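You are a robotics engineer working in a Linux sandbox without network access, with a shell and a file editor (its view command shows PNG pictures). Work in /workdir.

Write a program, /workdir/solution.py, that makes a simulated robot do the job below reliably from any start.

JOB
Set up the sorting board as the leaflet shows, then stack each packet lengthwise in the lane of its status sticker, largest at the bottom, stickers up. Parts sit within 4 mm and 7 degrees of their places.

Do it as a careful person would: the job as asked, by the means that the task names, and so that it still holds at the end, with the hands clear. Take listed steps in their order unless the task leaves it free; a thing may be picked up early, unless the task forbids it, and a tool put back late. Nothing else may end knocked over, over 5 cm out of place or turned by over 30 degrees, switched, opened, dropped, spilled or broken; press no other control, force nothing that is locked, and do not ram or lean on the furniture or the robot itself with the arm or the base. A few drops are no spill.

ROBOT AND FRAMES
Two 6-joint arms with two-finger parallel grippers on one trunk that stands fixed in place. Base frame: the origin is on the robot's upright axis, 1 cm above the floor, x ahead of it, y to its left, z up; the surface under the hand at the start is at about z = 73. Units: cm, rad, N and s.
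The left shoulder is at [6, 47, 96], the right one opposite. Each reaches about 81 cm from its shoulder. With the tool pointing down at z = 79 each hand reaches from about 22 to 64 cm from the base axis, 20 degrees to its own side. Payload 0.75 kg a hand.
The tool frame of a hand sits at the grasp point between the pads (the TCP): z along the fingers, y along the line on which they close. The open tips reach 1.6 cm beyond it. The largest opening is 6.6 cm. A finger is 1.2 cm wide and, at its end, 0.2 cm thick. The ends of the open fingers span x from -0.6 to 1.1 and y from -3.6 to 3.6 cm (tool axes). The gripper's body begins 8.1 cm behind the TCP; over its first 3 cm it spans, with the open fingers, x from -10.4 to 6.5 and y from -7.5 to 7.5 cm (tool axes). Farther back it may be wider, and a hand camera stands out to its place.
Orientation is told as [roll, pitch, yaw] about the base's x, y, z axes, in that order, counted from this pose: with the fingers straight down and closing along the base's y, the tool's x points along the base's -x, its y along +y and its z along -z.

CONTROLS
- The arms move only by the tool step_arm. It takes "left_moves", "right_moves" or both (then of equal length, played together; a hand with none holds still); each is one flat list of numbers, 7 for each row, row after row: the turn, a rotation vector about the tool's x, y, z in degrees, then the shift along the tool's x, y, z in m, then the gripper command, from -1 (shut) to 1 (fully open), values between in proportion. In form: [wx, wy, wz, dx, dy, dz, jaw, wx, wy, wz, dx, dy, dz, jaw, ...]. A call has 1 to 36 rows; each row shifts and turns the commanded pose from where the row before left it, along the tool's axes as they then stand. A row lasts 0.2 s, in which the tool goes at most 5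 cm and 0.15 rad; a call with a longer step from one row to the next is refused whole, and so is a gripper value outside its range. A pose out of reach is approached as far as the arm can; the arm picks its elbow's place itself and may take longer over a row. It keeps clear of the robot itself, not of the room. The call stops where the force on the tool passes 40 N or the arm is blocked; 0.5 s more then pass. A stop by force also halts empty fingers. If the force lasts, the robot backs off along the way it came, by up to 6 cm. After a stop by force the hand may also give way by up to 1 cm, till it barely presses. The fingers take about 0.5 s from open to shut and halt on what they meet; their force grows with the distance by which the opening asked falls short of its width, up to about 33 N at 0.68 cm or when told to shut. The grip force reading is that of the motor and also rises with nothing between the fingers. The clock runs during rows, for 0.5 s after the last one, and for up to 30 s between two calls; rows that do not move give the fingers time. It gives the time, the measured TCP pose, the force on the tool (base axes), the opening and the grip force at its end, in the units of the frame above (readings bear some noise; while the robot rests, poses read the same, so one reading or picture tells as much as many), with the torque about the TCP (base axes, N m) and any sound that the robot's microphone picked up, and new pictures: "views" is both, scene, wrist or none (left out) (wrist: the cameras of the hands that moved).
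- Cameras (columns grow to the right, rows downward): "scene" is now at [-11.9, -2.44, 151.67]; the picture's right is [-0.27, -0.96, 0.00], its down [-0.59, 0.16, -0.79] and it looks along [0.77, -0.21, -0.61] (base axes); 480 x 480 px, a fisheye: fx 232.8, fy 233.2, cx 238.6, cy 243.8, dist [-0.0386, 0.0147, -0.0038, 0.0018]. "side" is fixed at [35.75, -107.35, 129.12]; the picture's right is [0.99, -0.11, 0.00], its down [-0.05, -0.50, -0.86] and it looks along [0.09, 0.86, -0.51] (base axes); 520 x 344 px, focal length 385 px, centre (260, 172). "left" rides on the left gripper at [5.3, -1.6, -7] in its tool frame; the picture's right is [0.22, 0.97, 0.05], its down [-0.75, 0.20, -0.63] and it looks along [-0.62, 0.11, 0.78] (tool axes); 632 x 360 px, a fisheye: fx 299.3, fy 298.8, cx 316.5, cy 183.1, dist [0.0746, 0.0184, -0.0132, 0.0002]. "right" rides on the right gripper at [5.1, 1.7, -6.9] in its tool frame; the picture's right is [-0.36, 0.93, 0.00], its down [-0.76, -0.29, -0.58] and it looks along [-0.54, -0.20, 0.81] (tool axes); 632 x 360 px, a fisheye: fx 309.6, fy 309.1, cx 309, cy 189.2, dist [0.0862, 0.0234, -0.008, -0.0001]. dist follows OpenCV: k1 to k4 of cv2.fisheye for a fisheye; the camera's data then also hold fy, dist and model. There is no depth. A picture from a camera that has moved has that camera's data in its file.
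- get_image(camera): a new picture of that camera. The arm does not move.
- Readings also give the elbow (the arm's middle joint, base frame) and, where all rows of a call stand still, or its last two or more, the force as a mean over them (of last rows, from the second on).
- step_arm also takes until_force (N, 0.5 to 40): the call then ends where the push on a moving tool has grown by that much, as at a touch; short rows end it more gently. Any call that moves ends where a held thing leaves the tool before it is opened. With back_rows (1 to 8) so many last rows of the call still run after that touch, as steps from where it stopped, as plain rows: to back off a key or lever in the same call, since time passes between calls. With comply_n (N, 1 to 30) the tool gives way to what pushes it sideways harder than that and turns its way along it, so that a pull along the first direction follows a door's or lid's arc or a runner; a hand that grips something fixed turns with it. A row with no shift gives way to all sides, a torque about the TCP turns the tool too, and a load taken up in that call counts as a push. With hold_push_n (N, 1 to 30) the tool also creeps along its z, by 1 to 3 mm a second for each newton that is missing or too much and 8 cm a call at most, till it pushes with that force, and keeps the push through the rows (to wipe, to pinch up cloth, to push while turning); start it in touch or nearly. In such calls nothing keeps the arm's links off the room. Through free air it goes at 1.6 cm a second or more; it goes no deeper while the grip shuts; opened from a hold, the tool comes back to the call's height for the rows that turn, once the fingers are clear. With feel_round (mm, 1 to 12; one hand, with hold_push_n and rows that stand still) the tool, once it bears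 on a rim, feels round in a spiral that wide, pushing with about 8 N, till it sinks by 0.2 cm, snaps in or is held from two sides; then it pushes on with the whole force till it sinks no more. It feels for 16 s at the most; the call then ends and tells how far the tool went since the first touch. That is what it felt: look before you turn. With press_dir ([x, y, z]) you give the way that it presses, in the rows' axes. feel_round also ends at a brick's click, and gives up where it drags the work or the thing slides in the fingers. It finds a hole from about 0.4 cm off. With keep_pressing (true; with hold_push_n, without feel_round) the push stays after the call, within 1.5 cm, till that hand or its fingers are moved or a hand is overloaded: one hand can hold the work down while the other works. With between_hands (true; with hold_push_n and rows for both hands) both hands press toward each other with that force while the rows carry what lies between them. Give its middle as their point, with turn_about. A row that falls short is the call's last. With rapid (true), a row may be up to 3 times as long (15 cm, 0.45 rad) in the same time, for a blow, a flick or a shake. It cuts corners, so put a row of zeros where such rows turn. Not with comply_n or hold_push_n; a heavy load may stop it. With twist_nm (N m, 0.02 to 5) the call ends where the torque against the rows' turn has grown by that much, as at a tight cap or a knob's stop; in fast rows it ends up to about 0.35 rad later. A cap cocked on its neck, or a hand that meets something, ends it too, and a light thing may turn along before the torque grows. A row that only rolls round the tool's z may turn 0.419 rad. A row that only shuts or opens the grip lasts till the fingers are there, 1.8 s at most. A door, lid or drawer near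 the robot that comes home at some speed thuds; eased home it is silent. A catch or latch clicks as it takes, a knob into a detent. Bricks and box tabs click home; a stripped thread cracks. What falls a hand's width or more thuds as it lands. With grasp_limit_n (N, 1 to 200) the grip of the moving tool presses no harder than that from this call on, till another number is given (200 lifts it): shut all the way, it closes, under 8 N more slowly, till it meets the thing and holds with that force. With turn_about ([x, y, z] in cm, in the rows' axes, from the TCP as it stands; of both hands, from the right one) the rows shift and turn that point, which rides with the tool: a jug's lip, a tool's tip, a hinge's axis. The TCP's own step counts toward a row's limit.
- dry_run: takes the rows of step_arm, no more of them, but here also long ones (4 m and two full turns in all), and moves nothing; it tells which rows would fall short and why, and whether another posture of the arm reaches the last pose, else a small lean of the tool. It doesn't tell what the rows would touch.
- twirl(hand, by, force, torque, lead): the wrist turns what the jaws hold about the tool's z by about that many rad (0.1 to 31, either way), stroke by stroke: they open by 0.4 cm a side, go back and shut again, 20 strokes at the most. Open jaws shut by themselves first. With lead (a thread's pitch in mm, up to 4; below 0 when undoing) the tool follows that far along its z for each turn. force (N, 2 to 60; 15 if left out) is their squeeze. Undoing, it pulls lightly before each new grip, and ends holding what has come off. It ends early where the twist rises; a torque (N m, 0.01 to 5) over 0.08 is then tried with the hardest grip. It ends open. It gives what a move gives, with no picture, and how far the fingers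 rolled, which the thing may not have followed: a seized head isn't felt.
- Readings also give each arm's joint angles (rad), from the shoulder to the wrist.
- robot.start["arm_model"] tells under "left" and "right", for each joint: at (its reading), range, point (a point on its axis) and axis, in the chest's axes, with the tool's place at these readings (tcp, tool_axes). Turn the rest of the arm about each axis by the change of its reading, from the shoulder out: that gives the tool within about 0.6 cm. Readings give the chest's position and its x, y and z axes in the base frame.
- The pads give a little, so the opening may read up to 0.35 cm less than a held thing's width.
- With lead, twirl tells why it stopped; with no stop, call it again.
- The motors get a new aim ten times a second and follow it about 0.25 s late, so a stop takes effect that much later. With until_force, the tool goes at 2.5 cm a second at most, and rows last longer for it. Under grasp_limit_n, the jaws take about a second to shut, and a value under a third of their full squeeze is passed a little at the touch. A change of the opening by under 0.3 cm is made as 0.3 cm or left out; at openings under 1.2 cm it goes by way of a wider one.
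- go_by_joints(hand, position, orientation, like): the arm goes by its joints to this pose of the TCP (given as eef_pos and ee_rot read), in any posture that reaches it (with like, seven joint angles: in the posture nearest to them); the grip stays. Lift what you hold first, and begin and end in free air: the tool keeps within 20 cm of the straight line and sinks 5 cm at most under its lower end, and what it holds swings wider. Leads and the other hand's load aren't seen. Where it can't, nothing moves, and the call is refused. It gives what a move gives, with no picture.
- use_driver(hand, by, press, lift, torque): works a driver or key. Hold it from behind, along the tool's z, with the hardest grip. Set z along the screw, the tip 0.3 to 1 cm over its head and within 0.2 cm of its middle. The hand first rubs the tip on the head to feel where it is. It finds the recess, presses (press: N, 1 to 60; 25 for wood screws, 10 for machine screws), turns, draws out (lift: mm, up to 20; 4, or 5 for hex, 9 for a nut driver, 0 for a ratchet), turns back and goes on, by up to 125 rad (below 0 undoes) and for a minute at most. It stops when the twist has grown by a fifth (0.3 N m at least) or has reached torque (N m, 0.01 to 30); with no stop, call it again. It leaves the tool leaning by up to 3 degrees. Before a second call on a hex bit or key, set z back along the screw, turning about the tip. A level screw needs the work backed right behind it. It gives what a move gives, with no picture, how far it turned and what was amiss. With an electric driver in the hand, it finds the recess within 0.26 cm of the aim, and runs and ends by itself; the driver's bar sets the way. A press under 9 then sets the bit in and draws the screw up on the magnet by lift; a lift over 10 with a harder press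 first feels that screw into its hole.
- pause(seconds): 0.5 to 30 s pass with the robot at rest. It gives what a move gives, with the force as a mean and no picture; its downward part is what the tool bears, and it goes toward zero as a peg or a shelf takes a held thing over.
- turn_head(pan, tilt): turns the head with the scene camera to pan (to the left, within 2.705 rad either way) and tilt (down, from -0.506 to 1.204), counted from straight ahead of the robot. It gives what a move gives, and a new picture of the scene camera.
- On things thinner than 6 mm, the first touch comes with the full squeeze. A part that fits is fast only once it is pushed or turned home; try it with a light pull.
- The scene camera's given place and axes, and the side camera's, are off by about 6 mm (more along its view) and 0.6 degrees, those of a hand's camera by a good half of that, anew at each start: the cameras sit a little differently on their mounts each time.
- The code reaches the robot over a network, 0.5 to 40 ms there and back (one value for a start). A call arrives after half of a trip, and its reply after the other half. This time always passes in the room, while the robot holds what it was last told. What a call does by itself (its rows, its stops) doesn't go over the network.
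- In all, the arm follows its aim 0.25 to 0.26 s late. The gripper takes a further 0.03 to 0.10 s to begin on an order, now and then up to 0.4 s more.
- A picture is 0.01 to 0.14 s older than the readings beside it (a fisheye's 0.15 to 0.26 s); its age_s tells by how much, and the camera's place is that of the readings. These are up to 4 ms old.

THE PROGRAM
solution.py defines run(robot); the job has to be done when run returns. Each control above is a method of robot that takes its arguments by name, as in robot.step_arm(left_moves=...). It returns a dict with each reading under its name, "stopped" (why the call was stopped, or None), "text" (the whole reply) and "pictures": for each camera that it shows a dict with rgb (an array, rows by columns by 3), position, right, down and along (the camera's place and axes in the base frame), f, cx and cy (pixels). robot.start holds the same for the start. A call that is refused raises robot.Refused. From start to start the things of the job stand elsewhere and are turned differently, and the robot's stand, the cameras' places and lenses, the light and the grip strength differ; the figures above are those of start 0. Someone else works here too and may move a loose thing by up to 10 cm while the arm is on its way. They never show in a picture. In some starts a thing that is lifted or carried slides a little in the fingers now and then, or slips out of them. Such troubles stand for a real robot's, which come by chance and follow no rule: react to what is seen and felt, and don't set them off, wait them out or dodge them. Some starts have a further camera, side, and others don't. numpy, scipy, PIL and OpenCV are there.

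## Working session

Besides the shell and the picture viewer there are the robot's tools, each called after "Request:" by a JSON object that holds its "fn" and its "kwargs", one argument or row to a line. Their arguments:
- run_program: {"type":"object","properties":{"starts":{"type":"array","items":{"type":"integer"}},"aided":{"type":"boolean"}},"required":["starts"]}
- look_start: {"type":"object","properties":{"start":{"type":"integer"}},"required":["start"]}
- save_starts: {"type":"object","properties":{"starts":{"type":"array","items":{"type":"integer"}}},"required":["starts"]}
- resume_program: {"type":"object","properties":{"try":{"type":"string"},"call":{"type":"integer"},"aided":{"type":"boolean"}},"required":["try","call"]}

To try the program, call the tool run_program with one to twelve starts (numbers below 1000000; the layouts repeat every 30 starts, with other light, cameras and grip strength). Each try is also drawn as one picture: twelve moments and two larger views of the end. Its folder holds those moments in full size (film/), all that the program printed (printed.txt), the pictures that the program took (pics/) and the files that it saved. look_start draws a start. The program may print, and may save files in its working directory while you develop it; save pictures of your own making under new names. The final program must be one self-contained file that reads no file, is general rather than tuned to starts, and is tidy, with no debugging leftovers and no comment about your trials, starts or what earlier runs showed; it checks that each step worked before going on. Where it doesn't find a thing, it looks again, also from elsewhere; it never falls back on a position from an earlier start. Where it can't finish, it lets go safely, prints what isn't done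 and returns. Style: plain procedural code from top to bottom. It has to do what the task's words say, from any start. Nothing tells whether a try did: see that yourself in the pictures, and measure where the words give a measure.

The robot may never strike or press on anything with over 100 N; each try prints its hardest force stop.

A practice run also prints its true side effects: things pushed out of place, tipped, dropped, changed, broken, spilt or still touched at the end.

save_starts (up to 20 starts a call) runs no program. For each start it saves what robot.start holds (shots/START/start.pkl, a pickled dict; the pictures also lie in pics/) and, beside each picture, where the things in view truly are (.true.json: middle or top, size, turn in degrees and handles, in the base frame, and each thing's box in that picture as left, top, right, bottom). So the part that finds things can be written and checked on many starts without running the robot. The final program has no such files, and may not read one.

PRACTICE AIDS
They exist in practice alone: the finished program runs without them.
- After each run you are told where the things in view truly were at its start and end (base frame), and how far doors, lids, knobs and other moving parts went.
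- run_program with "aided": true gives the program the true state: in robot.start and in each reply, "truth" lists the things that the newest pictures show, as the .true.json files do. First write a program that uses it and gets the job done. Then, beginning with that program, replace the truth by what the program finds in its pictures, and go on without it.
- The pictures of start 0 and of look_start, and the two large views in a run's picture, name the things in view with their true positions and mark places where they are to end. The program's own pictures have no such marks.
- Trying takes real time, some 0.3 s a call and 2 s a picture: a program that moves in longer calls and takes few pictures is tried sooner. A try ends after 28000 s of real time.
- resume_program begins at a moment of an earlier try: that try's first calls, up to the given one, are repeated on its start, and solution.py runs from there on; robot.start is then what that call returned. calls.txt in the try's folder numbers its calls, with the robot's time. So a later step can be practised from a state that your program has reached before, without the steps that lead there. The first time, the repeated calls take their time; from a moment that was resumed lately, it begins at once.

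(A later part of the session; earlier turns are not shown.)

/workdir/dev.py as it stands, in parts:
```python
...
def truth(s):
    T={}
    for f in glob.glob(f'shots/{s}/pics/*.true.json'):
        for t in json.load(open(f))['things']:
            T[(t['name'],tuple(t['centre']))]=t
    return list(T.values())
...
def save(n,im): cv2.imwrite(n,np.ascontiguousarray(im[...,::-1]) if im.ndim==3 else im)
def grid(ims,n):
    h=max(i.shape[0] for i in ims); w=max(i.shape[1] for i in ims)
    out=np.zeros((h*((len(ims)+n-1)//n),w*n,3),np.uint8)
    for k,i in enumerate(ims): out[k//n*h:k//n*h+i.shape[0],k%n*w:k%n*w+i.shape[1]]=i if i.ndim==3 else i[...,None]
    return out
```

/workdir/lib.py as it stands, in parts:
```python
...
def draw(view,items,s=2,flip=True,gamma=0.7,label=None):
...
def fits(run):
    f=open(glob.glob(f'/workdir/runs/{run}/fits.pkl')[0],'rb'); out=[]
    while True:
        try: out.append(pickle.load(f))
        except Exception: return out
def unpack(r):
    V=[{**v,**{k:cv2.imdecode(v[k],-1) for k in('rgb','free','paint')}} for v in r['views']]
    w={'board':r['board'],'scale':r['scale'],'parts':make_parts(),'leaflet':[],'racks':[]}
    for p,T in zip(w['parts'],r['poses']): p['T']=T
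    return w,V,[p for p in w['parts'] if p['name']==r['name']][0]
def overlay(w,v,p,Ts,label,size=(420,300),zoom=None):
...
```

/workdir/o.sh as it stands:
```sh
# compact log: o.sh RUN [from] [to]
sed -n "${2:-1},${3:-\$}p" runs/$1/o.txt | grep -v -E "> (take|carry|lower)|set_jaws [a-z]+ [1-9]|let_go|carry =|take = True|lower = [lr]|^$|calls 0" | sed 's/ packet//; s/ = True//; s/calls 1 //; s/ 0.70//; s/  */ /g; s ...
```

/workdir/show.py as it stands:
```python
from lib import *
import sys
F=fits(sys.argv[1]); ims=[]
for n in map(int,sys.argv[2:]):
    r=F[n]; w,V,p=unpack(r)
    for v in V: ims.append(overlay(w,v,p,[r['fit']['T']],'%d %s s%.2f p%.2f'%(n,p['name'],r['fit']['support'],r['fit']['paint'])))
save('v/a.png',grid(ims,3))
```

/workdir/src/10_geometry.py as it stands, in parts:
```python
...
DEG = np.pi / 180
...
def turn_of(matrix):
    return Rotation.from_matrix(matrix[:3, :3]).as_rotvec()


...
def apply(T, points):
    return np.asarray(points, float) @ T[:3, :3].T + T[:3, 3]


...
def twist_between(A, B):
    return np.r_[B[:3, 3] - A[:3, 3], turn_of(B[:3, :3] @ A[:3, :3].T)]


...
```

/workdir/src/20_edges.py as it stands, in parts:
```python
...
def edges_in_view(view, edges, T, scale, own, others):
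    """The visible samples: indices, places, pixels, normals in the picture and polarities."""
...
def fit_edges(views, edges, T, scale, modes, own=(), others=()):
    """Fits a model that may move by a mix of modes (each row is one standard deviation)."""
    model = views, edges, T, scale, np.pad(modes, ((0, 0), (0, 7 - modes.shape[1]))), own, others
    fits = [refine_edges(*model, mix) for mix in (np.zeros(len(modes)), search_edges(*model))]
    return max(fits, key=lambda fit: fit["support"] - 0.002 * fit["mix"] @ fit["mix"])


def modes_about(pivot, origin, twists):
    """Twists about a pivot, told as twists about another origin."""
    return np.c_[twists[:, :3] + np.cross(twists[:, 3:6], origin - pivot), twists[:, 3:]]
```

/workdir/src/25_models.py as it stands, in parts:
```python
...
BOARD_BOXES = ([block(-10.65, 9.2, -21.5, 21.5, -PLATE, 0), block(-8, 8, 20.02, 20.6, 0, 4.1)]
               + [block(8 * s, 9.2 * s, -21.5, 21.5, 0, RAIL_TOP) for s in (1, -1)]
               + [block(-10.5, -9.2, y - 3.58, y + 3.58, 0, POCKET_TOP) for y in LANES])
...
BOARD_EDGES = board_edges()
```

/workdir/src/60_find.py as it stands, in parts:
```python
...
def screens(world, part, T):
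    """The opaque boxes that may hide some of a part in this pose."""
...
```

```bash
cd /workdir && ls runs | tail; sh o.sh 014_start3 | head -150
```

```text
008_start4
008_start6
009_start0
010_start0
011_start0
012_start0
013_start0
013_start1
014_start0
014_start3
109 stock True k 1.020 [61.51 -2.85 74.03] -1.6 ('yellow', 'blue', 'green', 'red') missing []
109 PLAN divider 3 move(r[l7 tip[0. 0. 3.1] r0 c0.0] -> r[l7 tip[0. 0. 3.1] r0 c0.0] at [60.9 -23.2 74. ] yaw -92 last True c0.1)
111 fit0 divider 3 v1 sup 0.85 paint 0.85 n 181 mm [0.3 -2.8 0.2] deg [-0. 0. -0.3]
111 confirm divider 3 seat mm [-232.3 104.2 -7.9] deg 89.0
112 glide right mm [-0.9 0.9 1.2] deg 0.2 F [1. 2. 4.]
113 fit1 divider 3 v1 sup 0.75 paint 0.85 n 177 mm [0.1 -0.1 -0.2] deg [0.1 0.1 -0.1]
113 confirm divider 3 seat mm [-232.2 104.1 -8.1] deg 89.0
114 glide right mm [0.8 1.3 0.5] deg 0.3 F [1. 1. 3.]
115 set_jaws right 0 open 0.22 N 33.1
120 go_to_see left divider 3 
122 fit2 divider 3 v2 sup 0.40 paint 0.85 n 279 mm [0.1 0. -0.2] deg [0.6 0.3 -0.2]
123 glide right mm [-1.7 -0.8 -4.3] deg 0.6 F [3. 2. 2.]
124 settle right mm [0.4 -0.4 -1.1] deg 0.4 F [0. 1. -4.]
126 fit3 divider 3 v2 sup 0.45 paint 0.85 n 302 mm [-0.3 0. -0.1] deg [-0.5 -0.2 -0.1]
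127 glide right mm [-2.5 0. -1.7] deg 0.6 F [-9. -3. 0.]
134 settle right calls 7 mm [0.2 -1. 0.1] deg 0.9 F [14. 6. -4.]
135 glide right 0.30 False mm [-1.3 -0.3 4.3] deg 0.2 F [-7. -4. 2.]
137 fit4 divider 3 v2 sup 0.39 paint 0.85 n 292 mm [-0.3 0. 0.1] deg [0. 0.6 0. ]
142 fit5 divider 3 v2 sup 0.57 paint 0.85 n 399 mm [-0.8 0.2 0.6] deg [-0.1 -0.1 0. ]
142 confirm divider 3 seat mm [-0.9 0.2 0.6] deg 0.2
142 PLAN divider 1 move(r[l38 tip[0. 0. 3.1] r0 c0.2] -> r[l38 tip[0. 0. 3.1] r0 c0.2] at [61.2 -13. 74. ] yaw -92 last True c0.4)
146 fit6 divider 1 v1 sup 0.79 paint 0.85 n 101 mm [-1.8 -2.1 -0.6] deg [-0.2 -0.1 -0.3]
146 confirm divider 1 seat mm [-168.5 200.7 -8.3] deg 88.2
147 glide right mm [-0.6 -1. 1.3] deg 0.4 F [-4. -4. 2.]
148 fit7 divider 1 v1 sup 0.68 paint 0.85 n 151 mm [0.2 -0.5 0.2] deg [-0. -0.7 -0.3]
148 confirm divider 1 seat mm [-168.5 200.2 -8.1] deg 88.5
149 glide right mm [-0.8 -0.2 0.7] deg 0.3 F [-3. -3. 2.]
150 set_jaws right 0 open 0.22 N 33.1
154 go_to_see left divider 1 
156 fit8 divider 1 v2 sup 0.55 paint 0.85 n 251 mm [1.7 -0.4 -1.8] deg [0.9 0.5 0.3]
157 glide right mm [-1.1 -0.1 -0.8] deg 0.3 F [-4. -4. 3.]
159 fit9 divider 1 v2 sup 0.37 paint 0.85 n 273 mm [-0.5 -0.1 -0.4] deg [0.2 -1.4 0.4]
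160 glide right mm [-2.4 0.9 -1.1] deg 0.7 F [-9. -8. 1.]
162 settle right calls 2 mm [0.5 -0.8 -1. ] deg 0.2 F [-3. -3. 1.]
163 glide right 0.30 False mm [1.1 -0.5 2.9] deg 0.4 F [-2. -1. 4.]
165 fit10 divider 1 v2 sup 0.47 paint 0.85 n 282 mm [0.1 -0.4 1.9] deg [-1.9 1.4 0.4]
170 fit11 divider 1 v2 sup 0.51 paint 0.85 n 346 mm [1.5 0.4 0. ] deg [0. -0.1 -0.1]
170 confirm divider 1 seat mm [1.5 0.4 0. ] deg 0.2
170 PLAN divider 4 move(l[l-30 tip[0. 2. 3.1] r0 c0.3] -> l[l-30 tip[0. 2. 3.1] r0 c0.2] at [61.8 7.3 74. ] yaw 88 last True c0.5)
173 fit12 divider 4 v1 sup 0.79 paint 0.85 n 196 mm [-0.7 -0. -0.3] deg [-0.1 0. -0.4]
173 confirm divider 4 seat mm [-161.5 366.8 -8.7] deg 8.2
174 glide left mm [0.9 0.5 0.7] deg 0.9 F [4. 0. 3.]
175 fit13 divider 4 v1 sup 0.71 paint 0.85 n 162 mm [1.1 0.2 0.3] deg [0. -0. -0.1]
175 confirm divider 4 seat mm [-160.5 367. -8.5] deg 8.1
176 glide left mm [-1.3 -0.8 -0.5] deg 0.4 F [-11. -0. 3.]
177 set_jaws left 0 open 0.20 N 33.1
181 go_to_see right divider 4 
183 fit14 divider 4 v2 sup 0.54 paint 0.85 n 275 mm [-0.1 0. -3. ] deg [0.5 -0.3 -0.3]
184 glide left mm [1.3 -1.8 2.1] deg 0.3 F [2. -2. 1.]
186 settle left calls 2 mm [-0. -0.3 -3.8] deg 0.4 F [4. -4. -4.]
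188 fit15 divider 4 v2 sup 0.53 paint 0.85 n 280 mm [0.1 0.1 0.1] deg [0.6 -0.3 -0.1]
189 glide left mm [-0.2 -0.7 0.4] deg 0.1 F [-13. 11. 0.]
190 glide left 0.30 False mm [-0.2 -0.8 7.2] deg 0.4 F [-18. 12. 8.]
192 fit16 divider 4 v2 sup 0.44 paint 0.85 n 261 mm [1.5 -0. 3.8] deg [-0.2 -2.7 0.1]
192 lower = None 
193 plan_carry left = move(l[l-27 tip[0. 1.8 3.1] r0 c0.0] -> l[l-27 tip[0. 1.8 3.1] r0 c0.2] at [61.8 7.3 74. ] yaw 88 last True c0.2) 
195 go_to_see right divider 4 
197 fit17 divider 4 v2 sup 0.57 paint 0.85 n 275 mm [0.8 0.1 -0.6] deg [0.1 -2.5 0.1]
198 glide left mm [0.5 0.1 0.7] deg 0.4 F [-10. 8. 1.]
200 fit18 divider 4 v2 sup 0.58 paint 0.85 n 265 mm [0. -0.1 -0.1] deg [-0.1 0.2 -0. ]
201 glide left mm [0.2 -0.1 0.5] deg 0.2 F [-14. 12. 1.]
202 glide left 0.30 False mm [0.6 -0.6 3.4] deg 0.5 F [4. -2. 3.]
204 fit19 divider 4 v2 sup 0.53 paint 0.85 n 249 mm [-0.2 0.1 0.2] deg [0.2 0. -0.1]
209 fit20 divider 4 v2 sup 0.67 paint 0.85 n 433 mm [-0. -0. -1.5] deg [0.4 -0.1 -0.3]
209 confirm divider 4 seat mm [-0.1 -0.2 -1.5] deg 0.5
209 PLAN divider 2 move(r[l-45 tip[0. 4. 3.6] r0 c0.6] -> r[l-45 tip[0. 4. 3.6] r0 c0.6] at [61.5 -2.8 74. ] yaw 88 last True c1.2)
213 fit21 divider 2 v1 sup 0.82 paint 0.85 n 137 mm [-1.5 -4.2 -1.4] deg [-0.4 -0.3 -0.2]
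213 confirm divider 2 seat mm [-239. 111.1 -9.2] deg 86.9
214 glide right mm [-0.8 1.2 -0.1] deg 0.2 F [2. 1. 3.]
215 settle right 3 mm [0.1 0. -0.6] deg 0.3 F [-2. 0. 3.]
216 fit22 divider 2 v1 sup 0.61 paint 0.85 n 200 mm [0.6 1.2 -0.4] deg [-0.1 -0.6 -0.2]
216 confirm divider 2 seat mm [-238.7 112.4 -9.6] deg 86.7
217 glide right mm [0.3 1. 1. ] deg 0.4 F [-4. -7. 5.]
218 set_jaws right 0 open 0.20 N 32.5
222 go_to_see left divider 2 
224 fit23 divider 2 v2 sup 0.52 paint 0.85 n 260 mm [0.7 0.1 -1.9] deg [-0. 0.7 -0.2]
225 glide right mm [-1.5 1.7 -1.5] deg 0.4 F [1. 2. 3.]
227 settle right calls 2 mm [-1.3 0.7 -1.8] deg 0.2 F [-6. -7. 0.]
229 fit24 divider 2 v2 sup 0.48 paint 0.85 n 291 mm [-0.3 0.1 -0.4] deg [0.4 -0.2 0.2]
230 glide right mm [-0.4 -0.4 -1.5] deg 0.3 F [-7. -10. 2.]
231 glide right 0.30 False mm [1.2 -0. 0.3] deg 0.2 F [-11. -13. 4.]
233 fit25 divider 2 v2 sup 0.53 paint 0.85 n 302 mm [1.1 -0. -0.8] deg [2.6 -0.1 -0.2]
238 fit26 divider 2 v2 sup 0.56 paint 0.85 n 355 mm [1.1 0.8 -0.4] deg [0.1 -0.1 0. ]
238 confirm divider 2 seat mm [1.1 0.8 -0.4] deg 0.1
238 PLAN red sign move(l[l22 tip[0. 0. 3.9] r22 c2.9] -> l[l22 tip[0. 0. 3.9] r0 c2.9] at [51.6 2.5 74. ] yaw 178 last False c5.8)
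242 fit27 red sign v1 sup 0.59 paint 0.98 n 105 mm [-1. 0.8 -0.2] deg [-0.1 0. 0.5]
242 confirm red sign seat mm [186.8 561.7 -7. ] deg 0.2
243 glide left mm [1. -0.1 5.2] deg 0.4 F [3. -0. 3.]
244 settle left 3 mm [0.4 -0.1 1.6] deg 0.2 F [0. 1. 3.]
245 fit28 red sign v1 sup 0.54 paint 0.90 n 105 mm [-1.1 -0.5 -0.5] deg [0.1 1.1 -0.3]
245 confirm red sign seat mm [186.3 561.1 -7.6] deg 1.1
246 glide left mm [0.3 0.5 0.4] deg 0.5 F [-10. -1. 4.]
247 set_jaws left 0 open 0.71 N 32.8
250 go_to_see right red sign 
252 fit29 red sign v2 sup 0.62 paint 1.00 n 141 mm [0. -0.2 3.2] deg [0.5 0. -1.3]
253 glide left mm [1.4 0.1 0.8] deg 0.3 F [4. -2. 3.]
254 settle left mm [-0.4 0.3 -2.3] deg 0.2 F [-2. 2. 2.]
256 fit30 red sign v2 sup 0.67 paint 1.00 n 140 mm [0.1 -0.1 -0. ] deg [-0.1 -0.1 -0.1]
257 glide left mm [1.2 -0.6 2.5] deg 0.5 F [-13. 9. 2.]
259 settle left calls 2 mm [0.2 0.5 -0.8] deg 0.2 F [0. 0. -4.]
260 glide left 0.30 False mm [0.1 -0.6 3.5] deg 0.6 F [1. -2. 2.]
262 fit31 red sign v2 sup 0.64 paint 1.00 n 91 mm [-0.3 0.1 -0.3] deg [0.1 0.3 -0.1]
267 fit32 red sign v2 sup 0.68 paint 1.00 n 159 mm [-0. -0.7 -2.7] deg [-0.2 -0.1 -0.5]
267 confirm red sign seat mm [-0.1 203.3 -2.7] deg 0.5
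267 PLAN red sign move(r[l-38 tip[0. 0. 3.9] r0 c0.3] -> r[l-38 tip[0. 0. 3.9] r0 c0.3] at [51. -17.9 74. ] yaw 178 last True c0.6)
271 fit33 red sign v1 sup 0.77 paint 1.00 n 49 mm [-1. 0.9 -0. ] deg [-0. -0. 0.7]
271 confirm red sign seat mm [-1.1 204.2 -2.8] deg 0.3
272 glide right mm [0.1 0.6 0.6] deg 0.3 F [-2. -2. 3.]
273 fit34 red sign v1 sup 0.67 paint 1.00 n 66 mm [-0. 0.1 -0.9] deg [-0.2 -0.1 0.1]
273 confirm red sign seat mm [-1.1 204.5 -3.7] deg 0.5
274 glide right mm [-0.4 -0. -0.5] deg 0.5 F [-10. -9. 3.]
275 set_jaws right 0 open 0.39 N 32.6
279 go_to_see left red sign 
281 fit35 red sign v2 sup 0.59 paint 1.00 n 139 mm [-0.4 -0.9 1.7] deg [-0.3 -0.1 -0.1]
282 glide right mm [-0.8 -0.1 0.3] deg 0.2 F [-2. -2. 2.]
284 fit36 red sign v2 sup 0.53 paint 1.00 n 151 mm [0.2 1.1 1.3] deg [0.1 -0.9 0.9]
285 glide right mm [-2.1 -0.2 -0.7] deg 0.6 F [0. 0. 3.]
292 settle right calls 7 mm [0.1 0.6 0.4] deg 0.7 F [-0. 0. 2.]
293 glide right 0.30 False mm [-0.7 0.6 2.1] deg 0.5 F [-7. -2. 6.]
295 fit37 red sign v2 sup 0.66 paint 1.00 n 93 mm [-0.5 1. -0.3] deg [1.2 0.3 0.8]
300 fit38 red sign v2 sup 0.57 paint 1.00 n 134 mm [-0.5 -0.2 0.3] deg [0. -0.2 -0.3]
300 confirm red sign seat mm [-0.6 -0.2 0.3] deg 0.4
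300 PLAN yellow sign move(l[l15 tip[0. -2.3 4.9] r22 c4.0] -> l[l15 tip[0. -2.3 4.9] r0 c0.6] at [51.9 12.7 74. ] yaw 178 last True c4.6)
303 fit39 yellow sign v1 sup 0.60 paint 0.99 n 105 mm [-0.3 -0.3 -0.7] deg [-0.1 -0.2 0.4]
303 confirm yellow sign seat mm [197.6 148.4 -5.8] deg 1.0
304 glide left mm [-3.1 1.7 -12.5] deg 1.2 F [10. -1. 1.]
306 settle left 3 calls 2 mm [-0.5 0. -1.9] deg 0.4 F [16. -4. -3.]
307 fit40 yellow sign v1 sup 0.61 paint 0.81 n 87 mm [-0.1 0.1 -0.1] deg [-0. 0. -0.]
307 confirm yellow sign seat mm [197.5 148.5 -5.9] deg 1.0
308 glide left mm [1.4 0.6 6. ] deg 0.3 F [-0. 0. 2.]
309 settle left 3 mm [-0.6 0.5 -1.5] deg 0.3 F [-13. 3. 1.]
310 set_jaws left 0 open 0.39 N 32.9
314 go_to_see right yellow sign 
316 fit41 yellow sign v2 sup 0.72 paint 0.99 n 143 mm [-0.3 -2.7 0.7] deg [-3.2 0. -0.5]
317 glide left mm [1.8 0.1 1.5] deg 0.4 F [4. -0. 3.]
318 settle left mm [0.7 -0. 0.7] deg 0.2 F [-1. 1. 2.]
320 fit42 yellow sign v2 sup 0.68 paint 0.96 n 147 mm [-0.2 -0.8 -2.5] deg [0.2 -0.3 0.2]
321 glide left mm [-0.1 -0.2 1. ] deg 0.2 F [2. -2. 3.]
322 glide left 0.30 False mm [-0.4 -0.5 0.7] deg 0.2 F [2. -1. 3.]
324 fit43 yellow sign v2 sup 0.80 paint 0.92 n 91 mm [1.5 1. 2.2] deg [0. -1. 0.1]
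329 fit44 yellow sign v2 sup 0.62 paint 0.91 n 144 mm [-0.6 -0.6 -0.4] deg [-0.1 0.1 -0.6]
329 confirm yellow sign seat mm [-0.6 -0.6 -0.4] deg 0.7
329 PLAN green sign move(r[l-7 tip[0. 0. 3.9] r-15 c1.5] -> r[l-7 tip[0. 0. 3.9] r0 c0.1] at [51.3 -7.7 74. ] yaw 178 last True c1.6)
332 fit45 green sign v1 sup 0.68 paint 1.00 n 93 mm [-1.3 -0.1 -0.1] deg [-0. 0.2 -0. ]
332 confirm green sign seat mm [189.8 -356.8 -4.8] deg 0.3
333 glide right mm [1.5 0.8 0.2] deg 0.4 F [-1. -1. 2.]
335 settle right 3 calls 2 mm [1. -0.6 1.6] deg 0.5 F [2. -0. -3.]
336 fit46 green sign v1 sup 0.69 paint 1.00 n 106 mm [-0.4 0.3 0.4] deg [-0. -0.1 0.2]
336 confirm green sign seat mm [189.3 -356.5 -4.4] deg 0.3
337 glide right mm [1.5 0.1 2.6] deg 0.2 F [2. 0. 3.]
```

```bash
cd /workdir && cat m26.py m27.py; ls runs/014_start3 runs/014_start3/film; head -5 runs/014_start3/calls.txt | cut -c1-300
```

```text
from lib import *
import sys
np.set_printoptions(formatter={'float':lambda x:'%5.1f'%x})
for r in stream('runs/%s/follow.pkl'%sys.argv[1]):
    if int(sys.argv[2])<=r['n']<=int(sys.argv[3]):
        J=[0,1,2,4]; print(r['n'],'want',(r['path'][-1]-r['q0'])[J]*1e3,'got',(r['q1']-r['q0'])[J]*1e3,'daim',(r['aim1']-r['aim0'])[J]*1e3,'lag',(r['q1']-r['aim1']-lag(r['q1'],0))[J]*1e3)
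print((lag(r['q1'],-1)-lag(r['q1'],0))*1e3)
from lib import *
import sys
np.set_printoptions(formatter={'float':lambda x:'%5.2f'%x})
def jac(h,q):
    T,P,A=chain(h,q); return np.r_[np.cross(A,T[:3,3]-P).T,A.T]
S=[]
for run in ('014_start0','014_start3'):
  for h in HANDS:
    R=[r for r in stream('runs/%s/follow.pkl'%run) if r['hand']==h]
    for r in R:
        r['J']=jac(h,r['q1']); r['tau']=r['J'].T@np.r_[np.array(r['F'])/100,r['M']]; r['e']=(r['q1']-r['aim1']-lag(r['q1'],0))*1e3; r['fr']=(lag(r['q1'],-1)-lag(r['q1'],0))*1e3
    S.append(R)
A=sum(S,[]); tau=np.array([r['tau'] for r in A]); e=np.array([r['e'] for r in A])
c=np.array([np.polyfit(tau[:,j],e[:,j],1)[0] for j in range(6)]); print('mrad/Nm',c,'sd tau',tau.std(0),'sd e',e.std(0),'res',(e-c*tau).std(0))
import matplotlib; matplotlib.use('Agg'); import matplotlib.pyplot as plt
f,ax=plt.subplots(4,3,figsize=(14,10))
for j in range(6): ax.flat[j].plot(tau[:,j],e[:,j],'.',ms=3)
for k,R in enumerate(S):
    x=np.array([r['J']@(r['e']-c*r['tau'])/1e3*[10,10,10,1e3,1e3,1e3] for r in R])
    print(len(R),'mean',x.mean(0),'sd',x.std(0)); 
    for l in (1,2,4,8): print('   lag',l,(x[l:]-x[:-l]).std(0)/2**.5)
    if k in(1,3):
        for j in range(3): ax[2+k//2,j].plot([r['n'] for r in R][25:],x[25:,j],'.-')
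plt.tight_layout(); plt.savefig('v/a.png',dpi=85)
runs/014_start3:
calls.txt
ck_293.20.pkl
ck_364.50.pkl
ck_416.10.pkl
ck_481.50.pkl
ck_534.10.pkl
ck_587.00.pkl
ck_639.10.pkl
ck_689.20.pkl
ck_777.60.pkl
film
film.png
fits.pkl
follow.pkl
o.txt
pics
printed.txt
solution.py

runs/014_start3/film:
00_0s.png
01_15s.png
02_52s.png
03_106s.png
04_142s.png
05_184s.png
06_234s.png
07_315s.png
08_394s.png
09_521s.png
10_653s.png
11_778s.png
1 0.8 s go_by_joints
2 5.2 s step_arm
3 5.9 s go_by_joints
4 13.0 s step_arm
5 14.2 s turn_head
```

```bash
cd /workdir && sh o.sh 014_start3 | sed -n '151,220p'; python3 show.py 014_start3 48 49 51
```

```text
339 settle right 3 calls 2 mm [0.1 0.1 -2. ] deg 0.3 F [0. 1. -3.]
340 set_jaws right 0 open 0.54 N 33.4
345 go_to_see left green sign 
347 fit47 green sign v2 sup 0.49 paint 0.90 n 177 mm [0. 0.8 1.5] deg [-0.2 0.1 0.4]
348 glide right mm [3.2 2.2 3.8] deg 0.8 F [2. 1. 3.]
349 settle right mm [-0.6 1.1 -0.6] deg 0.5 F [-4. -2. 2.]
351 fit48 green sign v2 sup 0.50 paint 0.90 n 180 mm [-0.2 -0.2 -0. ] deg [-0. 0.1 0.1]
352 glide right mm [0.3 0.8 0.7] deg 0.2 F [14. 12. -2.]
356 settle right calls 4 mm [0.6 -0.5 1. ] deg 0.1 F [-1. -1. -4.]
357 glide right 0.30 False mm [3.5 2.3 11.4] deg 1.1 F [-2. -3. 10.]
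359 fit49 green sign v2 sup 0.57 paint 0.92 n 127 mm [0.2 -0.2 0.1] deg [-0.6 -0. -0.2]
359 lower = None 
360 plan_carry right = move(r[l-9 tip[0. 0.1 3.6] r0 c0.0] -> r[l-9 tip[0. 0.1 3.6] r0 c0.1] at [51.3 -7.7 74. ] yaw 178 last True c0.1) 
362 go_to_see left green sign 
364 fit50 green sign v2 sup 0.50 paint 0.95 n 169 mm [-0.7 -0.9 1.9] deg [-0.3 0.2 0.6]
365 glide right mm [2.3 0.8 2.4] deg 0.8 F [1. 1. 2.]
366 settle right mm [0.4 0.5 0.5] deg 0.5 F [-0. -2. 2.]
368 fit51 green sign v2 sup 0.57 paint 0.95 n 179 mm [0.3 0.7 1.1] deg [0.5 -0.5 0.3]
369 glide right mm [-2.7 -3.5 -3. ] deg 0.8 F [-12. -11. 1.]
376 settle right calls 7 mm [0.6 0.4 -0.5] deg 0.4 F [-0. 0. 1.]
377 glide right 0.30 False mm [3.5 2.4 14.4] deg 1.3 F [-4. -3. 12.]
379 fit52 green sign v2 sup 0.60 paint 0.95 n 134 mm [-0.8 -0.6 0.4] deg [-0.4 1. 0.3]
379 lower = None 
380 plan_carry right = move(r[l-9 tip[-0.1 0. 3.2] r0 c0.0] -> r[l-9 tip[-0.1 0. 3.2] r0 c0.2] at [51.3 -7.7 74. ] yaw 178 last True c0.2) 
382 go_to_see left green sign 
384 fit53 green sign v2 sup 0.44 paint 0.89 n 167 mm [0.6 0.3 -0.1] deg [-1.2 -0.5 0. ]
385 glide right mm [2. 1.1 3.5] deg 0.7 F [1. 1. 2.]
386 settle right mm [-1.4 0.3 -1.2] deg 0.2 F [2. 0. 2.]
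388 fit54 green sign v2 sup 0.52 paint 0.94 n 169 mm [-0.2 -0.5 1.4] deg [0.7 -0.4 0.1]
389 glide right mm [-1.8 -1.3 -1.4] deg 0.6 F [-13. -10. 0.]
390 settle right mm [-0.1 0.5 -1.3] deg 0.1 F [-12. -10. 2.]
391 glide right 0.30 False mm [3.4 3.6 15.9] deg 1.5 F [-1. -0. 16.]
393 fit55 green sign v2 sup 0.53 paint 0.94 n 130 mm [-0.9 -0.5 -0.3] deg [-0.7 1.4 0.6]
393 lower = None 
ABORT trouble
END large yellow 0 seat mm [-182.9 -604.8 -7.9] deg 0.6
END large blue 0 seat mm [-169.2 -302.5 -8.1] deg 3.0
END large green 0 seat mm [-1. 400.7 -8.4] deg 176.3
END large red 0 seat mm [-155.6 434.4 -8.4] deg 18.8
END medium yellow 0 seat mm [-166.3 242.7 -50.8] deg 165.7
END medium green 0 seat mm [1.8 327.5 -53.2] deg 178.9
END medium red 0 seat mm [-45.9 594.1 -56.8] deg 152.8
END small yellow 0 seat mm [-212.4 -493.9 -84.5] deg 111.4
END small blue 0 seat mm [-161.6 -176.7 -55. ] deg 58.2
END small green 0 seat mm [-40.8 -234.3 -88.4] deg 179.0
END small red 0 seat mm [-22. -244.3 -95.5] deg 14.2
END yellow sign 1 seat mm [-0.6 -0.6 -0.4] deg 0.7
END blue sign 0 seat mm [189.7 -353.8 -4.8] deg 0.7
END green sign 1 unknown
END red sign 2 seat mm [-0.6 -0.2 0.3] deg 0.4
END divider 1 1 seat mm [1.5 0.4 0. ] deg 0.2
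END divider 2 1 seat mm [1.1 0.8 -0.4] deg 0.1
END divider 3 1 seat mm [-0.9 0.2 0.6] deg 0.2
END divider 4 1 seat mm [-0.1 -0.2 -1.5] deg 0.5
393 real 741 cpu 41
```

View /workdir/v/a.png

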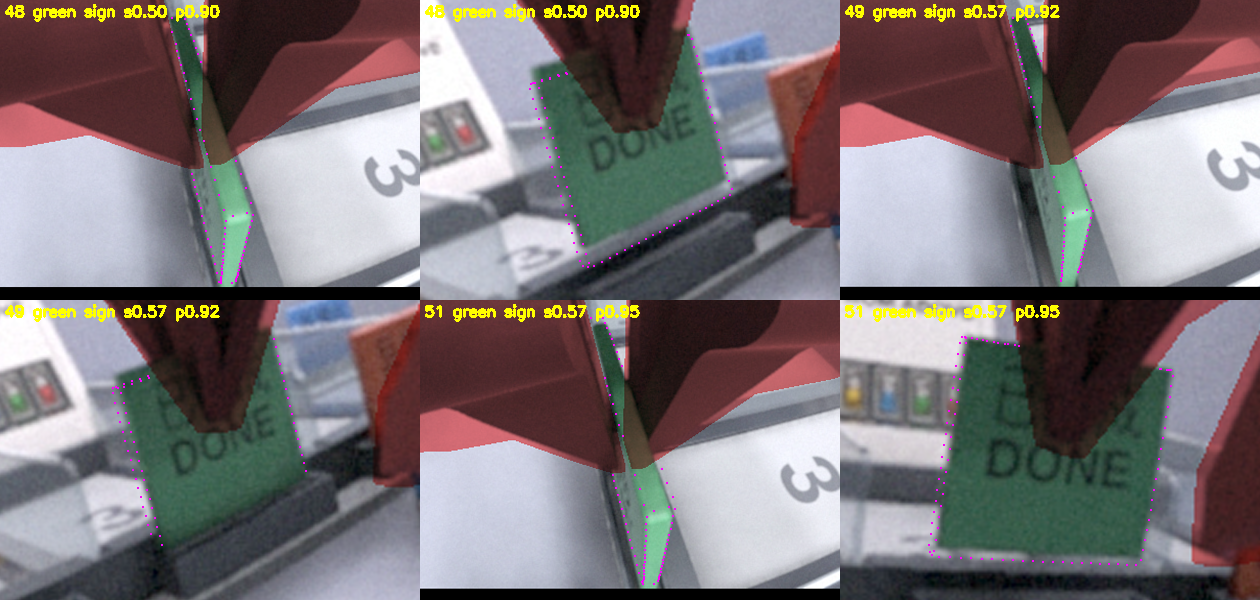

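```bash
cd /workdir && cat dev.py | head -30; python3 -c "
from lib import *
for s in (0,3,5,7):
    t=truth(s)
    print(s)
    for k,v in (t.items() if isinstance(t,dict) else enumerate(t)): print('  ',k,v if s==3 else v.get('size'))
" | cut -c1-250
```

```text
import json,glob,pickle,numpy as np,cv2
def truth(s):
    T={}
    for f in glob.glob(f'shots/{s}/pics/*.true.json'):
        for t in json.load(open(f))['things']:
            T[(t['name'],tuple(t['centre']))]=t
    return list(T.values())
def start(s): return pickle.load(open(f'shots/{s}/start.pkl','rb'))
def proj(c,P):
    P=np.asarray(P,float); R=np.array([c['right'],c['down'],c['along']])
    q=(P-np.array(c['position']))@R.T
    if c.get('model')=='fisheye':
        r=np.hypot(q[...,0],q[...,1])+1e-12; th=np.arctan2(r,q[...,2]); k=c['dist']
        d=th*(1+k[0]*th**2+k[1]*th**4+k[2]*th**6+k[3]*th**8)/r
    else: d=1/q[...,2]
    return np.stack([c['cx']+c['f']*d*q[...,0],c['cy']+c.get('fy',c['f'])*d*q[...,1]],-1)
def ortho(c,z,x0,x1,y0,y1,res):
    X,Y=np.meshgrid(np.arange(x1,x0,-res),np.arange(y1,y0,-res),indexing='ij')
    uv=proj(c,np.stack([X,Y,X*0+z],-1)).astype(np.float32)
    return cv2.remap(c['rgb'],uv[...,0],uv[...,1],cv2.INTER_CUBIC)
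def save(n,im): cv2.imwrite(n,np.ascontiguousarray(im[...,::-1]) if im.ndim==3 else im)
def grid(ims,n):
    h=max(i.shape[0] for i in ims); w=max(i.shape[1] for i in ims)
    out=np.zeros((h*((len(ims)+n-1)//n),w*n,3),np.uint8)
    for k,i in enumerate(ims): out[k//n*h:k//n*h+i.shape[0],k%n*w:k%n*w+i.shape[1]]=i if i.ndim==3 else i[...,None]
    return out
0
   0 [2.4, 17.3, 4.9]
   1 [2.4, 17.3, 4.9]
   2 [2.4, 17.3, 4.9]
   3 [2.4, 17.3, 4.9]
   4 [6.3, 0.5, 5.7]
   5 [6.3, 0.5, 5.7]
   6 [6.3, 0.5, 5.7]
   7 [6.3, 0.5, 5.7]
   8 [5.5, 12.3, 4.3]
   9 [5.3, 12.8, 4.7]
   10 [5.2, 12.5, 4.5]
   11 [5.4, 13.1, 4.1]
   12 [4.8, 10.2, 3.3]
   13 [4.7, 9.9, 3.9]
   14 [4.9, 9.3, 3.5]
   15 [4.0, 6.9, 2.9]
3
   0 {'name': 'short lane divider', 'centre': [38.4, 9.2, 75.6], 'size': [2.4, 18.1, 5.1], 'yaw': -4.0, 'tilt': 0, 'foot_top_z': [73.1, 78.2], 'box': [-10, -59, 197, 54]}
   1 {'name': 'short lane divider', 'centre': [38.4, -12.2, 75.6], 'size': [2.4, 18.1, 5.1], 'yaw': -2.0, 'tilt': 0, 'foot_top_z': [73.1, 78.2], 'box': [-75, -63, 25, 30]}
   2 {'name': 'short lane divider', 'centre': [45.4, 7.6, 75.6], 'size': [2.4, 18.1, 5.1], 'yaw': 1.0, 'tilt': 0, 'foot_top_z': [73.1, 78.2], 'box': [-4, 19, 174, 103]}
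   3 {'name': 'short lane divider', 'centre': [47.0, 44.4, 75.6], 'size': [2.4, 18.1, 5.1], 'yaw': 97.0, 'tilt': 0, 'foot_top_z': [73.1, 78.2], 'box': [378, 59, 444, 215]}
   4 {'name': 'yellow lane sign', 'centre': [72.3, 27.0, 76.5], 'size': [6.5, 0.5, 5.9], 'yaw': -93.0, 'tilt': 0, 'foot_top_z': [73.6, 79.5], 'box': [208, 253, 258, 289]}
   5 {'name': 'blue lane sign', 'centre': [69.9, -33.4, 76.5], 'size': [6.5, 0.5, 5.9], 'yaw': -91.0, 'tilt': 0, 'foot_top_z': [73.6, 79.5]}
   6 {'name': 'green lane sign', 'centre': [69.6, -43.8, 76.5], 'size': [6.5, 0.5, 5.9], 'yaw': -91.0, 'tilt': 0, 'foot_top_z': [73.6, 79.5]}
   7 {'name': 'red lane sign', 'centre': [71.5, 37.6, 76.5], 'size': [6.5, 0.5, 5.9], 'yaw': -91.0, 'tilt': 0, 'foot_top_z': [73.6, 79.5], 'box': [282, 261, 327, 294]}
   8 {'name': 'large done packet', 'centre': [62.6, 32.1, 75.3], 'size': [5.7, 12.8, 4.5], 'yaw': 92.0, 'tilt': 0, 'foot_top_z': [73.1, 77.5], 'box': [252, 172, 309, 267]}
   9 {'name': 'large problem packet', 'centre': [47.0, 25.6, 75.5], 'size': [5.5, 13.4, 4.9], 'yaw': -110.0, 'tilt': 0, 'foot_top_z': [73.1, 78.0], 'box': [213, 34, 301, 174]}
   10 {'name': 'large in process packet', 'centre': [44.4, -27.6, 75.4], 'size': [5.4, 13.1, 4.7], 'yaw': -94.0, 'tilt': 0, 'foot_top_z': [73.1, 77.8]}
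   11 {'name': 'large pending packet', 'centre': [42.4, -47.7, 75.2], 'size': [5.6, 13.7, 4.3], 'yaw': -92.0, 'tilt': 0, 'foot_top_z': [73.1, 77.3]}
   12 {'name': 'medium pending packet', 'centre': [46.3, 37.1, 74.8], 'size': [5.0, 10.6, 3.5], 'yaw': 103.0, 'tilt': 0, 'foot_top_z': [73.1, 76.5], 'box': [327, 70, 382, 168]}
   13 {'name': 'medium problem packet', 'centre': [58.4, 41.3, 75.1], 'size': [4.9, 10.3, 4.1], 'yaw': 116.0, 'tilt': 0, 'foot_top_z': [73.1, 77.1], 'box': [329, 168, 377, 247]}
   14 {'name': 'medium done packet', 'centre': [62.7, 24.8, 74.9], 'size': [5.1, 9.7, 3.7], 'yaw': 90.0, 'tilt': 0, 'foot_top_z': [73.1, 76.7], 'box': [204, 174, 250, 248]}
   15 {'name': 'small in process packet', 'centre': [45.4, -15.1, 74.6], 'size': [4.2, 7.1, 3.1], 'yaw': -33.0, 'tilt': 0, 'foot_top_z': [73.1, 76.1], 'box': [-85, -5, -18, 86]}
5
   0 [2.5, 18.3, 5.2]
   1 [2.5, 18.3, 5.2]
   2 [2.5, 18.3, 5.2]
   3 [2.5, 18.3, 5.2]
   4 [6.6, 0.5, 6.0]
   5 [6.6, 0.5, 6.0]
   6 [6.6, 0.5, 6.0]
   7 [6.6, 0.5, 6.0]
   8 [5.8, 12.9, 4.5]
   9 [5.6, 13.5, 5.0]
   10 [5.5, 13.2, 4.7]
   11 [5.7, 13.8, 4.3]
   12 [5.1, 10.7, 3.5]
   13 [5.0, 10.4, 4.1]
   14 [5.2, 9.8, 3.7]
   15 [4.2, 7.2, 3.1]
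7
   0 [2.5, 18.4, 5.2]
   1 [2.5, 18.4, 5.2]
   2 [2.5, 18.4, 5.2]
   3 [2.5, 18.4, 5.2]
   4 [6.7, 0.5, 6.0]
   5 [6.7, 0.5, 6.0]
   6 [6.7, 0.5, 6.0]
   7 [6.7, 0.5, 6.0]
   8 [5.8, 13.0, 4.6]
   9 [5.6, 13.7, 5.0]
   10 [5.5, 13.3, 4.8]
   11 [5.7, 14.0, 4.4]
   12 [5.1, 10.8, 3.5]
   13 [5.0, 10.5, 4.2]
   14 [5.2, 9.9, 3.8]
   15 [4.3, 7.3, 3.1]
```

```bash
cd /workdir && cat > m28.py <<'E'
from lib import *
import sys
F=fits(sys.argv[1]); ims=[]
for n in map(int,sys.argv[2:]):
    r=F[n]; w,V,p=unpack(r)
    for v in V:
        pb=edges_in_view(v,BOARD_EDGES,w['board'],w['scale'],BOARD_BOXES,[])[2]
        pp=edges_in_view(v,p['edges'],r['fit']['T'],w['scale'],p['opaque'],[])[2]
        ims.append(draw(v,[(pb,(0,255,255)),(pp,(255,0,255))],2)[:, 150:-150])
        print(v['T'][:3,3],r['fit']['T'][:3,3],turn_of(r['fit']['T'])/DEG, r['fit']['T'][:3,2])
save('v/a.png',grid(ims,2))
E
python3 m28.py 014_start3 51 49
```

```text
[ 50.173 -13.032  87.433] [51.39  -7.496 76.687] [ -1.134  -1.353 178.88 ] [-0.013 -0.015  1.   ]
[32.036  2.593 82.234] [51.39  -7.496 76.687] [ -1.134  -1.353 178.88 ] [-0.013 -0.015  1.   ]
[ 50.449 -12.823  86.18 ] [51.741 -7.388 75.079] [ -1.327  -0.121 178.401] [-0.015 -0.001  1.   ]
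[32.703  7.136 83.606] [51.741 -7.388 75.079] [ -1.327  -0.121 178.401] [-0.015 -0.001  1.   ]
```

View /workdir/v/a.png

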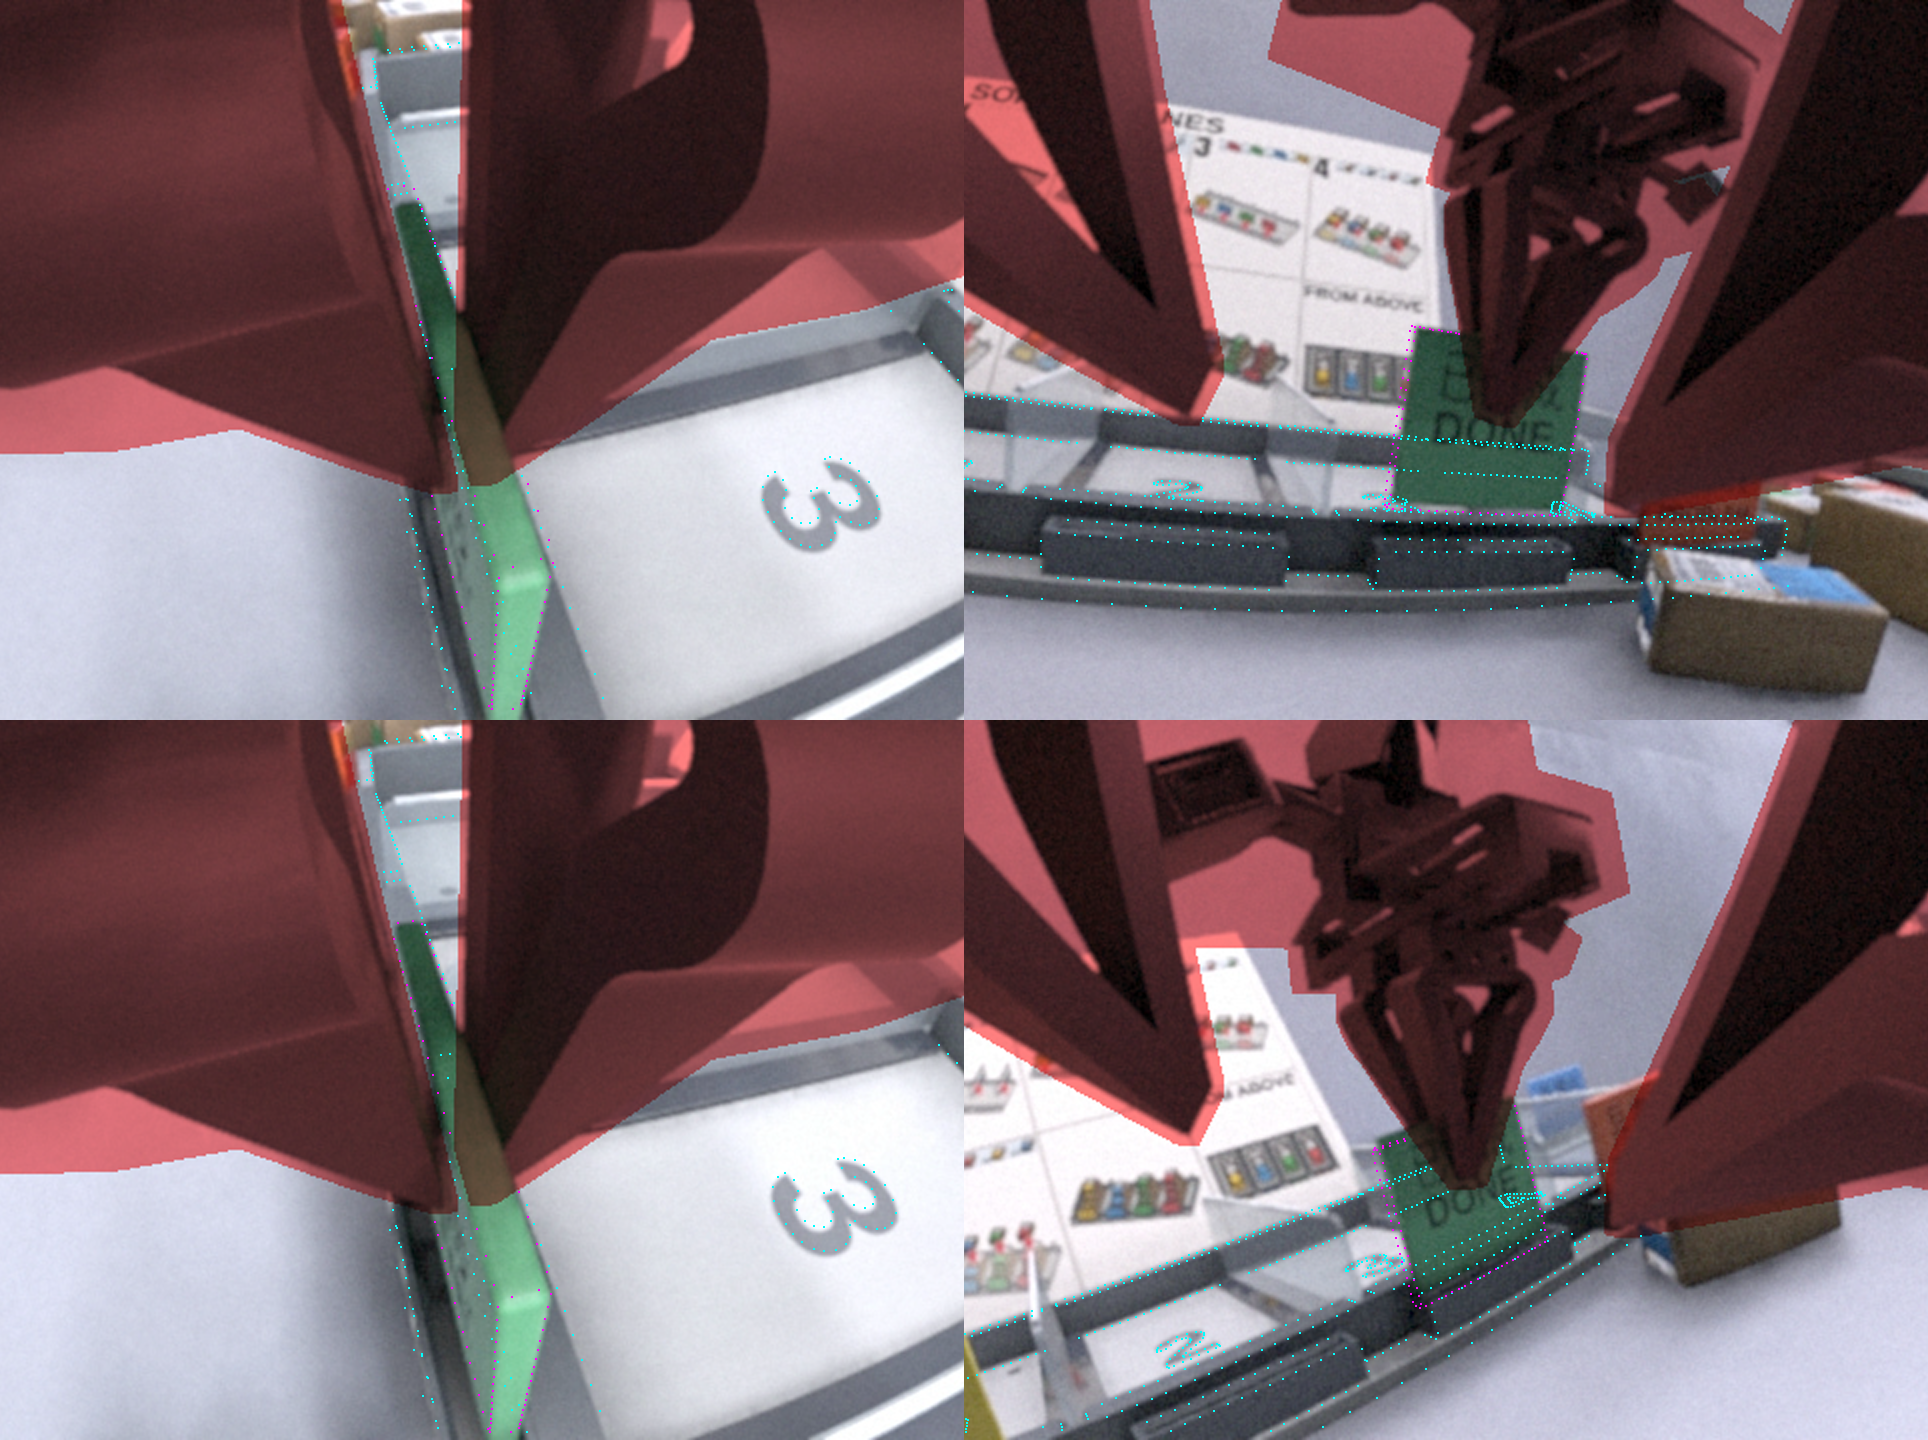

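```bash
cd /workdir && cat > m29.py <<'E'
from lib import *
import sys
F=fits(sys.argv[1]); ims=[]
for n in map(int,sys.argv[2:]):
    r=F[n]; w,V,p=unpack(r); T=r['fit']['T']
    print(n,'orig',r['fit']['support'])
    for name,VV,sc in (('both',V,0),('own',V[:1],0),('watch',V[1:],0),('both+s',V,.04)):
        m=np.diag([.4,.3,.3,.05,.12,.08,sc]); m[:,:6]=modes_about(apply(T,[0,0,4]),T[:3,3],m[:,:6])
        f=fit_edges(VV,p['edges'],T,w['scale'],m,p['opaque'],screens(w,p,T))
        d=twist_between(T,f['T']); print('  ',name,'%.2f'%f['support'],d[:3]*10,d[3:]/DEG,f['scale'])
        if name=='both':
            for v in V: ims.append(overlay(w,v,p,[f['T']],name))
save('v/a.png',grid(ims,4))
E
python3 m29.py 014_start3 47 48 50 51 54 36 42
```

```text
47 orig 0.491358480225405
   both 0.50 [0.022 0.01  0.028] [-0.01  -0.031 -0.011] 1.0199096255341102
   own 0.54 [-0.264 -0.699  0.349] [-0.408  0.134 -0.036] 1.0199096255341102
   watch 0.68 [ 4.169 -2.654  3.853] [ 0.503 -0.162 -2.533] 1.0199096255341102
   both+s 0.57 [-0.208 -0.844  4.515] [ 0.523 -0.392  0.54 ] 0.9922064562828704
48 orig 0.5024790006234431
   both 0.51 [-0.215 -0.139  0.073] [-0.78   0.467  0.258] 1.0199096255341102
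   own 0.64 [-0.487 -1.036  0.76 ] [-1.767  0.652  0.261] 1.0199096255341102
   watch 0.66 [-9.813  8.593  3.814] [1.73  1.927 2.547] 1.0199096255341102
   both+s 0.53 [ 0.067  0.219 -0.27 ] [-0.106 -0.017 -0.045] 1.0270356096683881
50 orig 0.5009219193742134
   both 0.55 [-0.172  0.118  2.091] [ 0.022 -0.204  0.459] 1.0199096255341102
   own 0.55 [-0.067 -0.389  0.05 ] [-1.085  0.151 -0.047] 1.0199096255341102
   watch 0.70 [ 5.825 -3.055  1.602] [ 0.395  0.272 -2.184] 1.0199096255341102
   both+s 0.60 [ 0.062 -0.688  2.092] [-0.019 -0.212 -0.011] 0.9933929256906121
51 orig 0.5657526721498343
   both 0.59 [-0.035 -0.019  0.129] [-0.13   0.003  0.105] 1.0199096255341102
   own 0.63 [ 0.02  -1.197 -2.509] [-1.063  0.435 -0.97 ] 1.0199096255341102
   watch 0.68 [ 5.397 -3.169  0.506] [-0.054  0.415 -2.211] 1.0199096255341102
   both+s 0.59 [-0.044  0.037  0.002] [-0.089 -0.036  0.1  ] 1.0234580505102233
54 orig 0.5191175282311359
   both 0.53 [0.021 0.004 0.027] [ 0.05  -0.036 -0.015] 1.0199096255341102
   own 0.64 [-0.3   -1.104 -2.043] [-1.493  0.876 -0.63 ] 1.0199096255341102
   watch 0.69 [ 2.681 -2.134 -1.063] [0.564 0.719 0.521] 1.0199096255341102
   both+s 0.60 [ 0.103 -0.182  0.242] [ 0.153  0.108 -0.101] 1.004039465639189
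36 orig 0.5343199494873483
   both 0.55 [0.085 0.27  0.081] [ 0.067 -0.28   0.246] 1.0199096255341102
   own 0.71 [-0.083  0.013 -2.252] [-0.617  1.088 -0.876] 1.0199096255341102
   watch 0.74 [ 2.309 -2.037 -1.257] [0.573 0.843 0.012] 1.0199096255341102
   both+s 0.65 [-0.089  0.578  0.405] [ 0.594  0.474 -0.121] 0.9994757321348545
42 orig 0.6754006614644783
   both 0.68 [ 0.003 -0.132 -0.071] [-0.176 -0.036  0.112] 1.0199096255341102
   own 0.85 [-0.15  -0.057 -1.4  ] [-0.101 -0.129  0.452] 1.0199096255341102
   watch 0.65 [-0.431 -0.258  0.24 ] [-1.186  2.44  -0.826] 1.0199096255341102
   both+s 0.70 [-0.01  -0.224  0.215] [-0.071 -0.074  0.256] 1.0106646033871924
```

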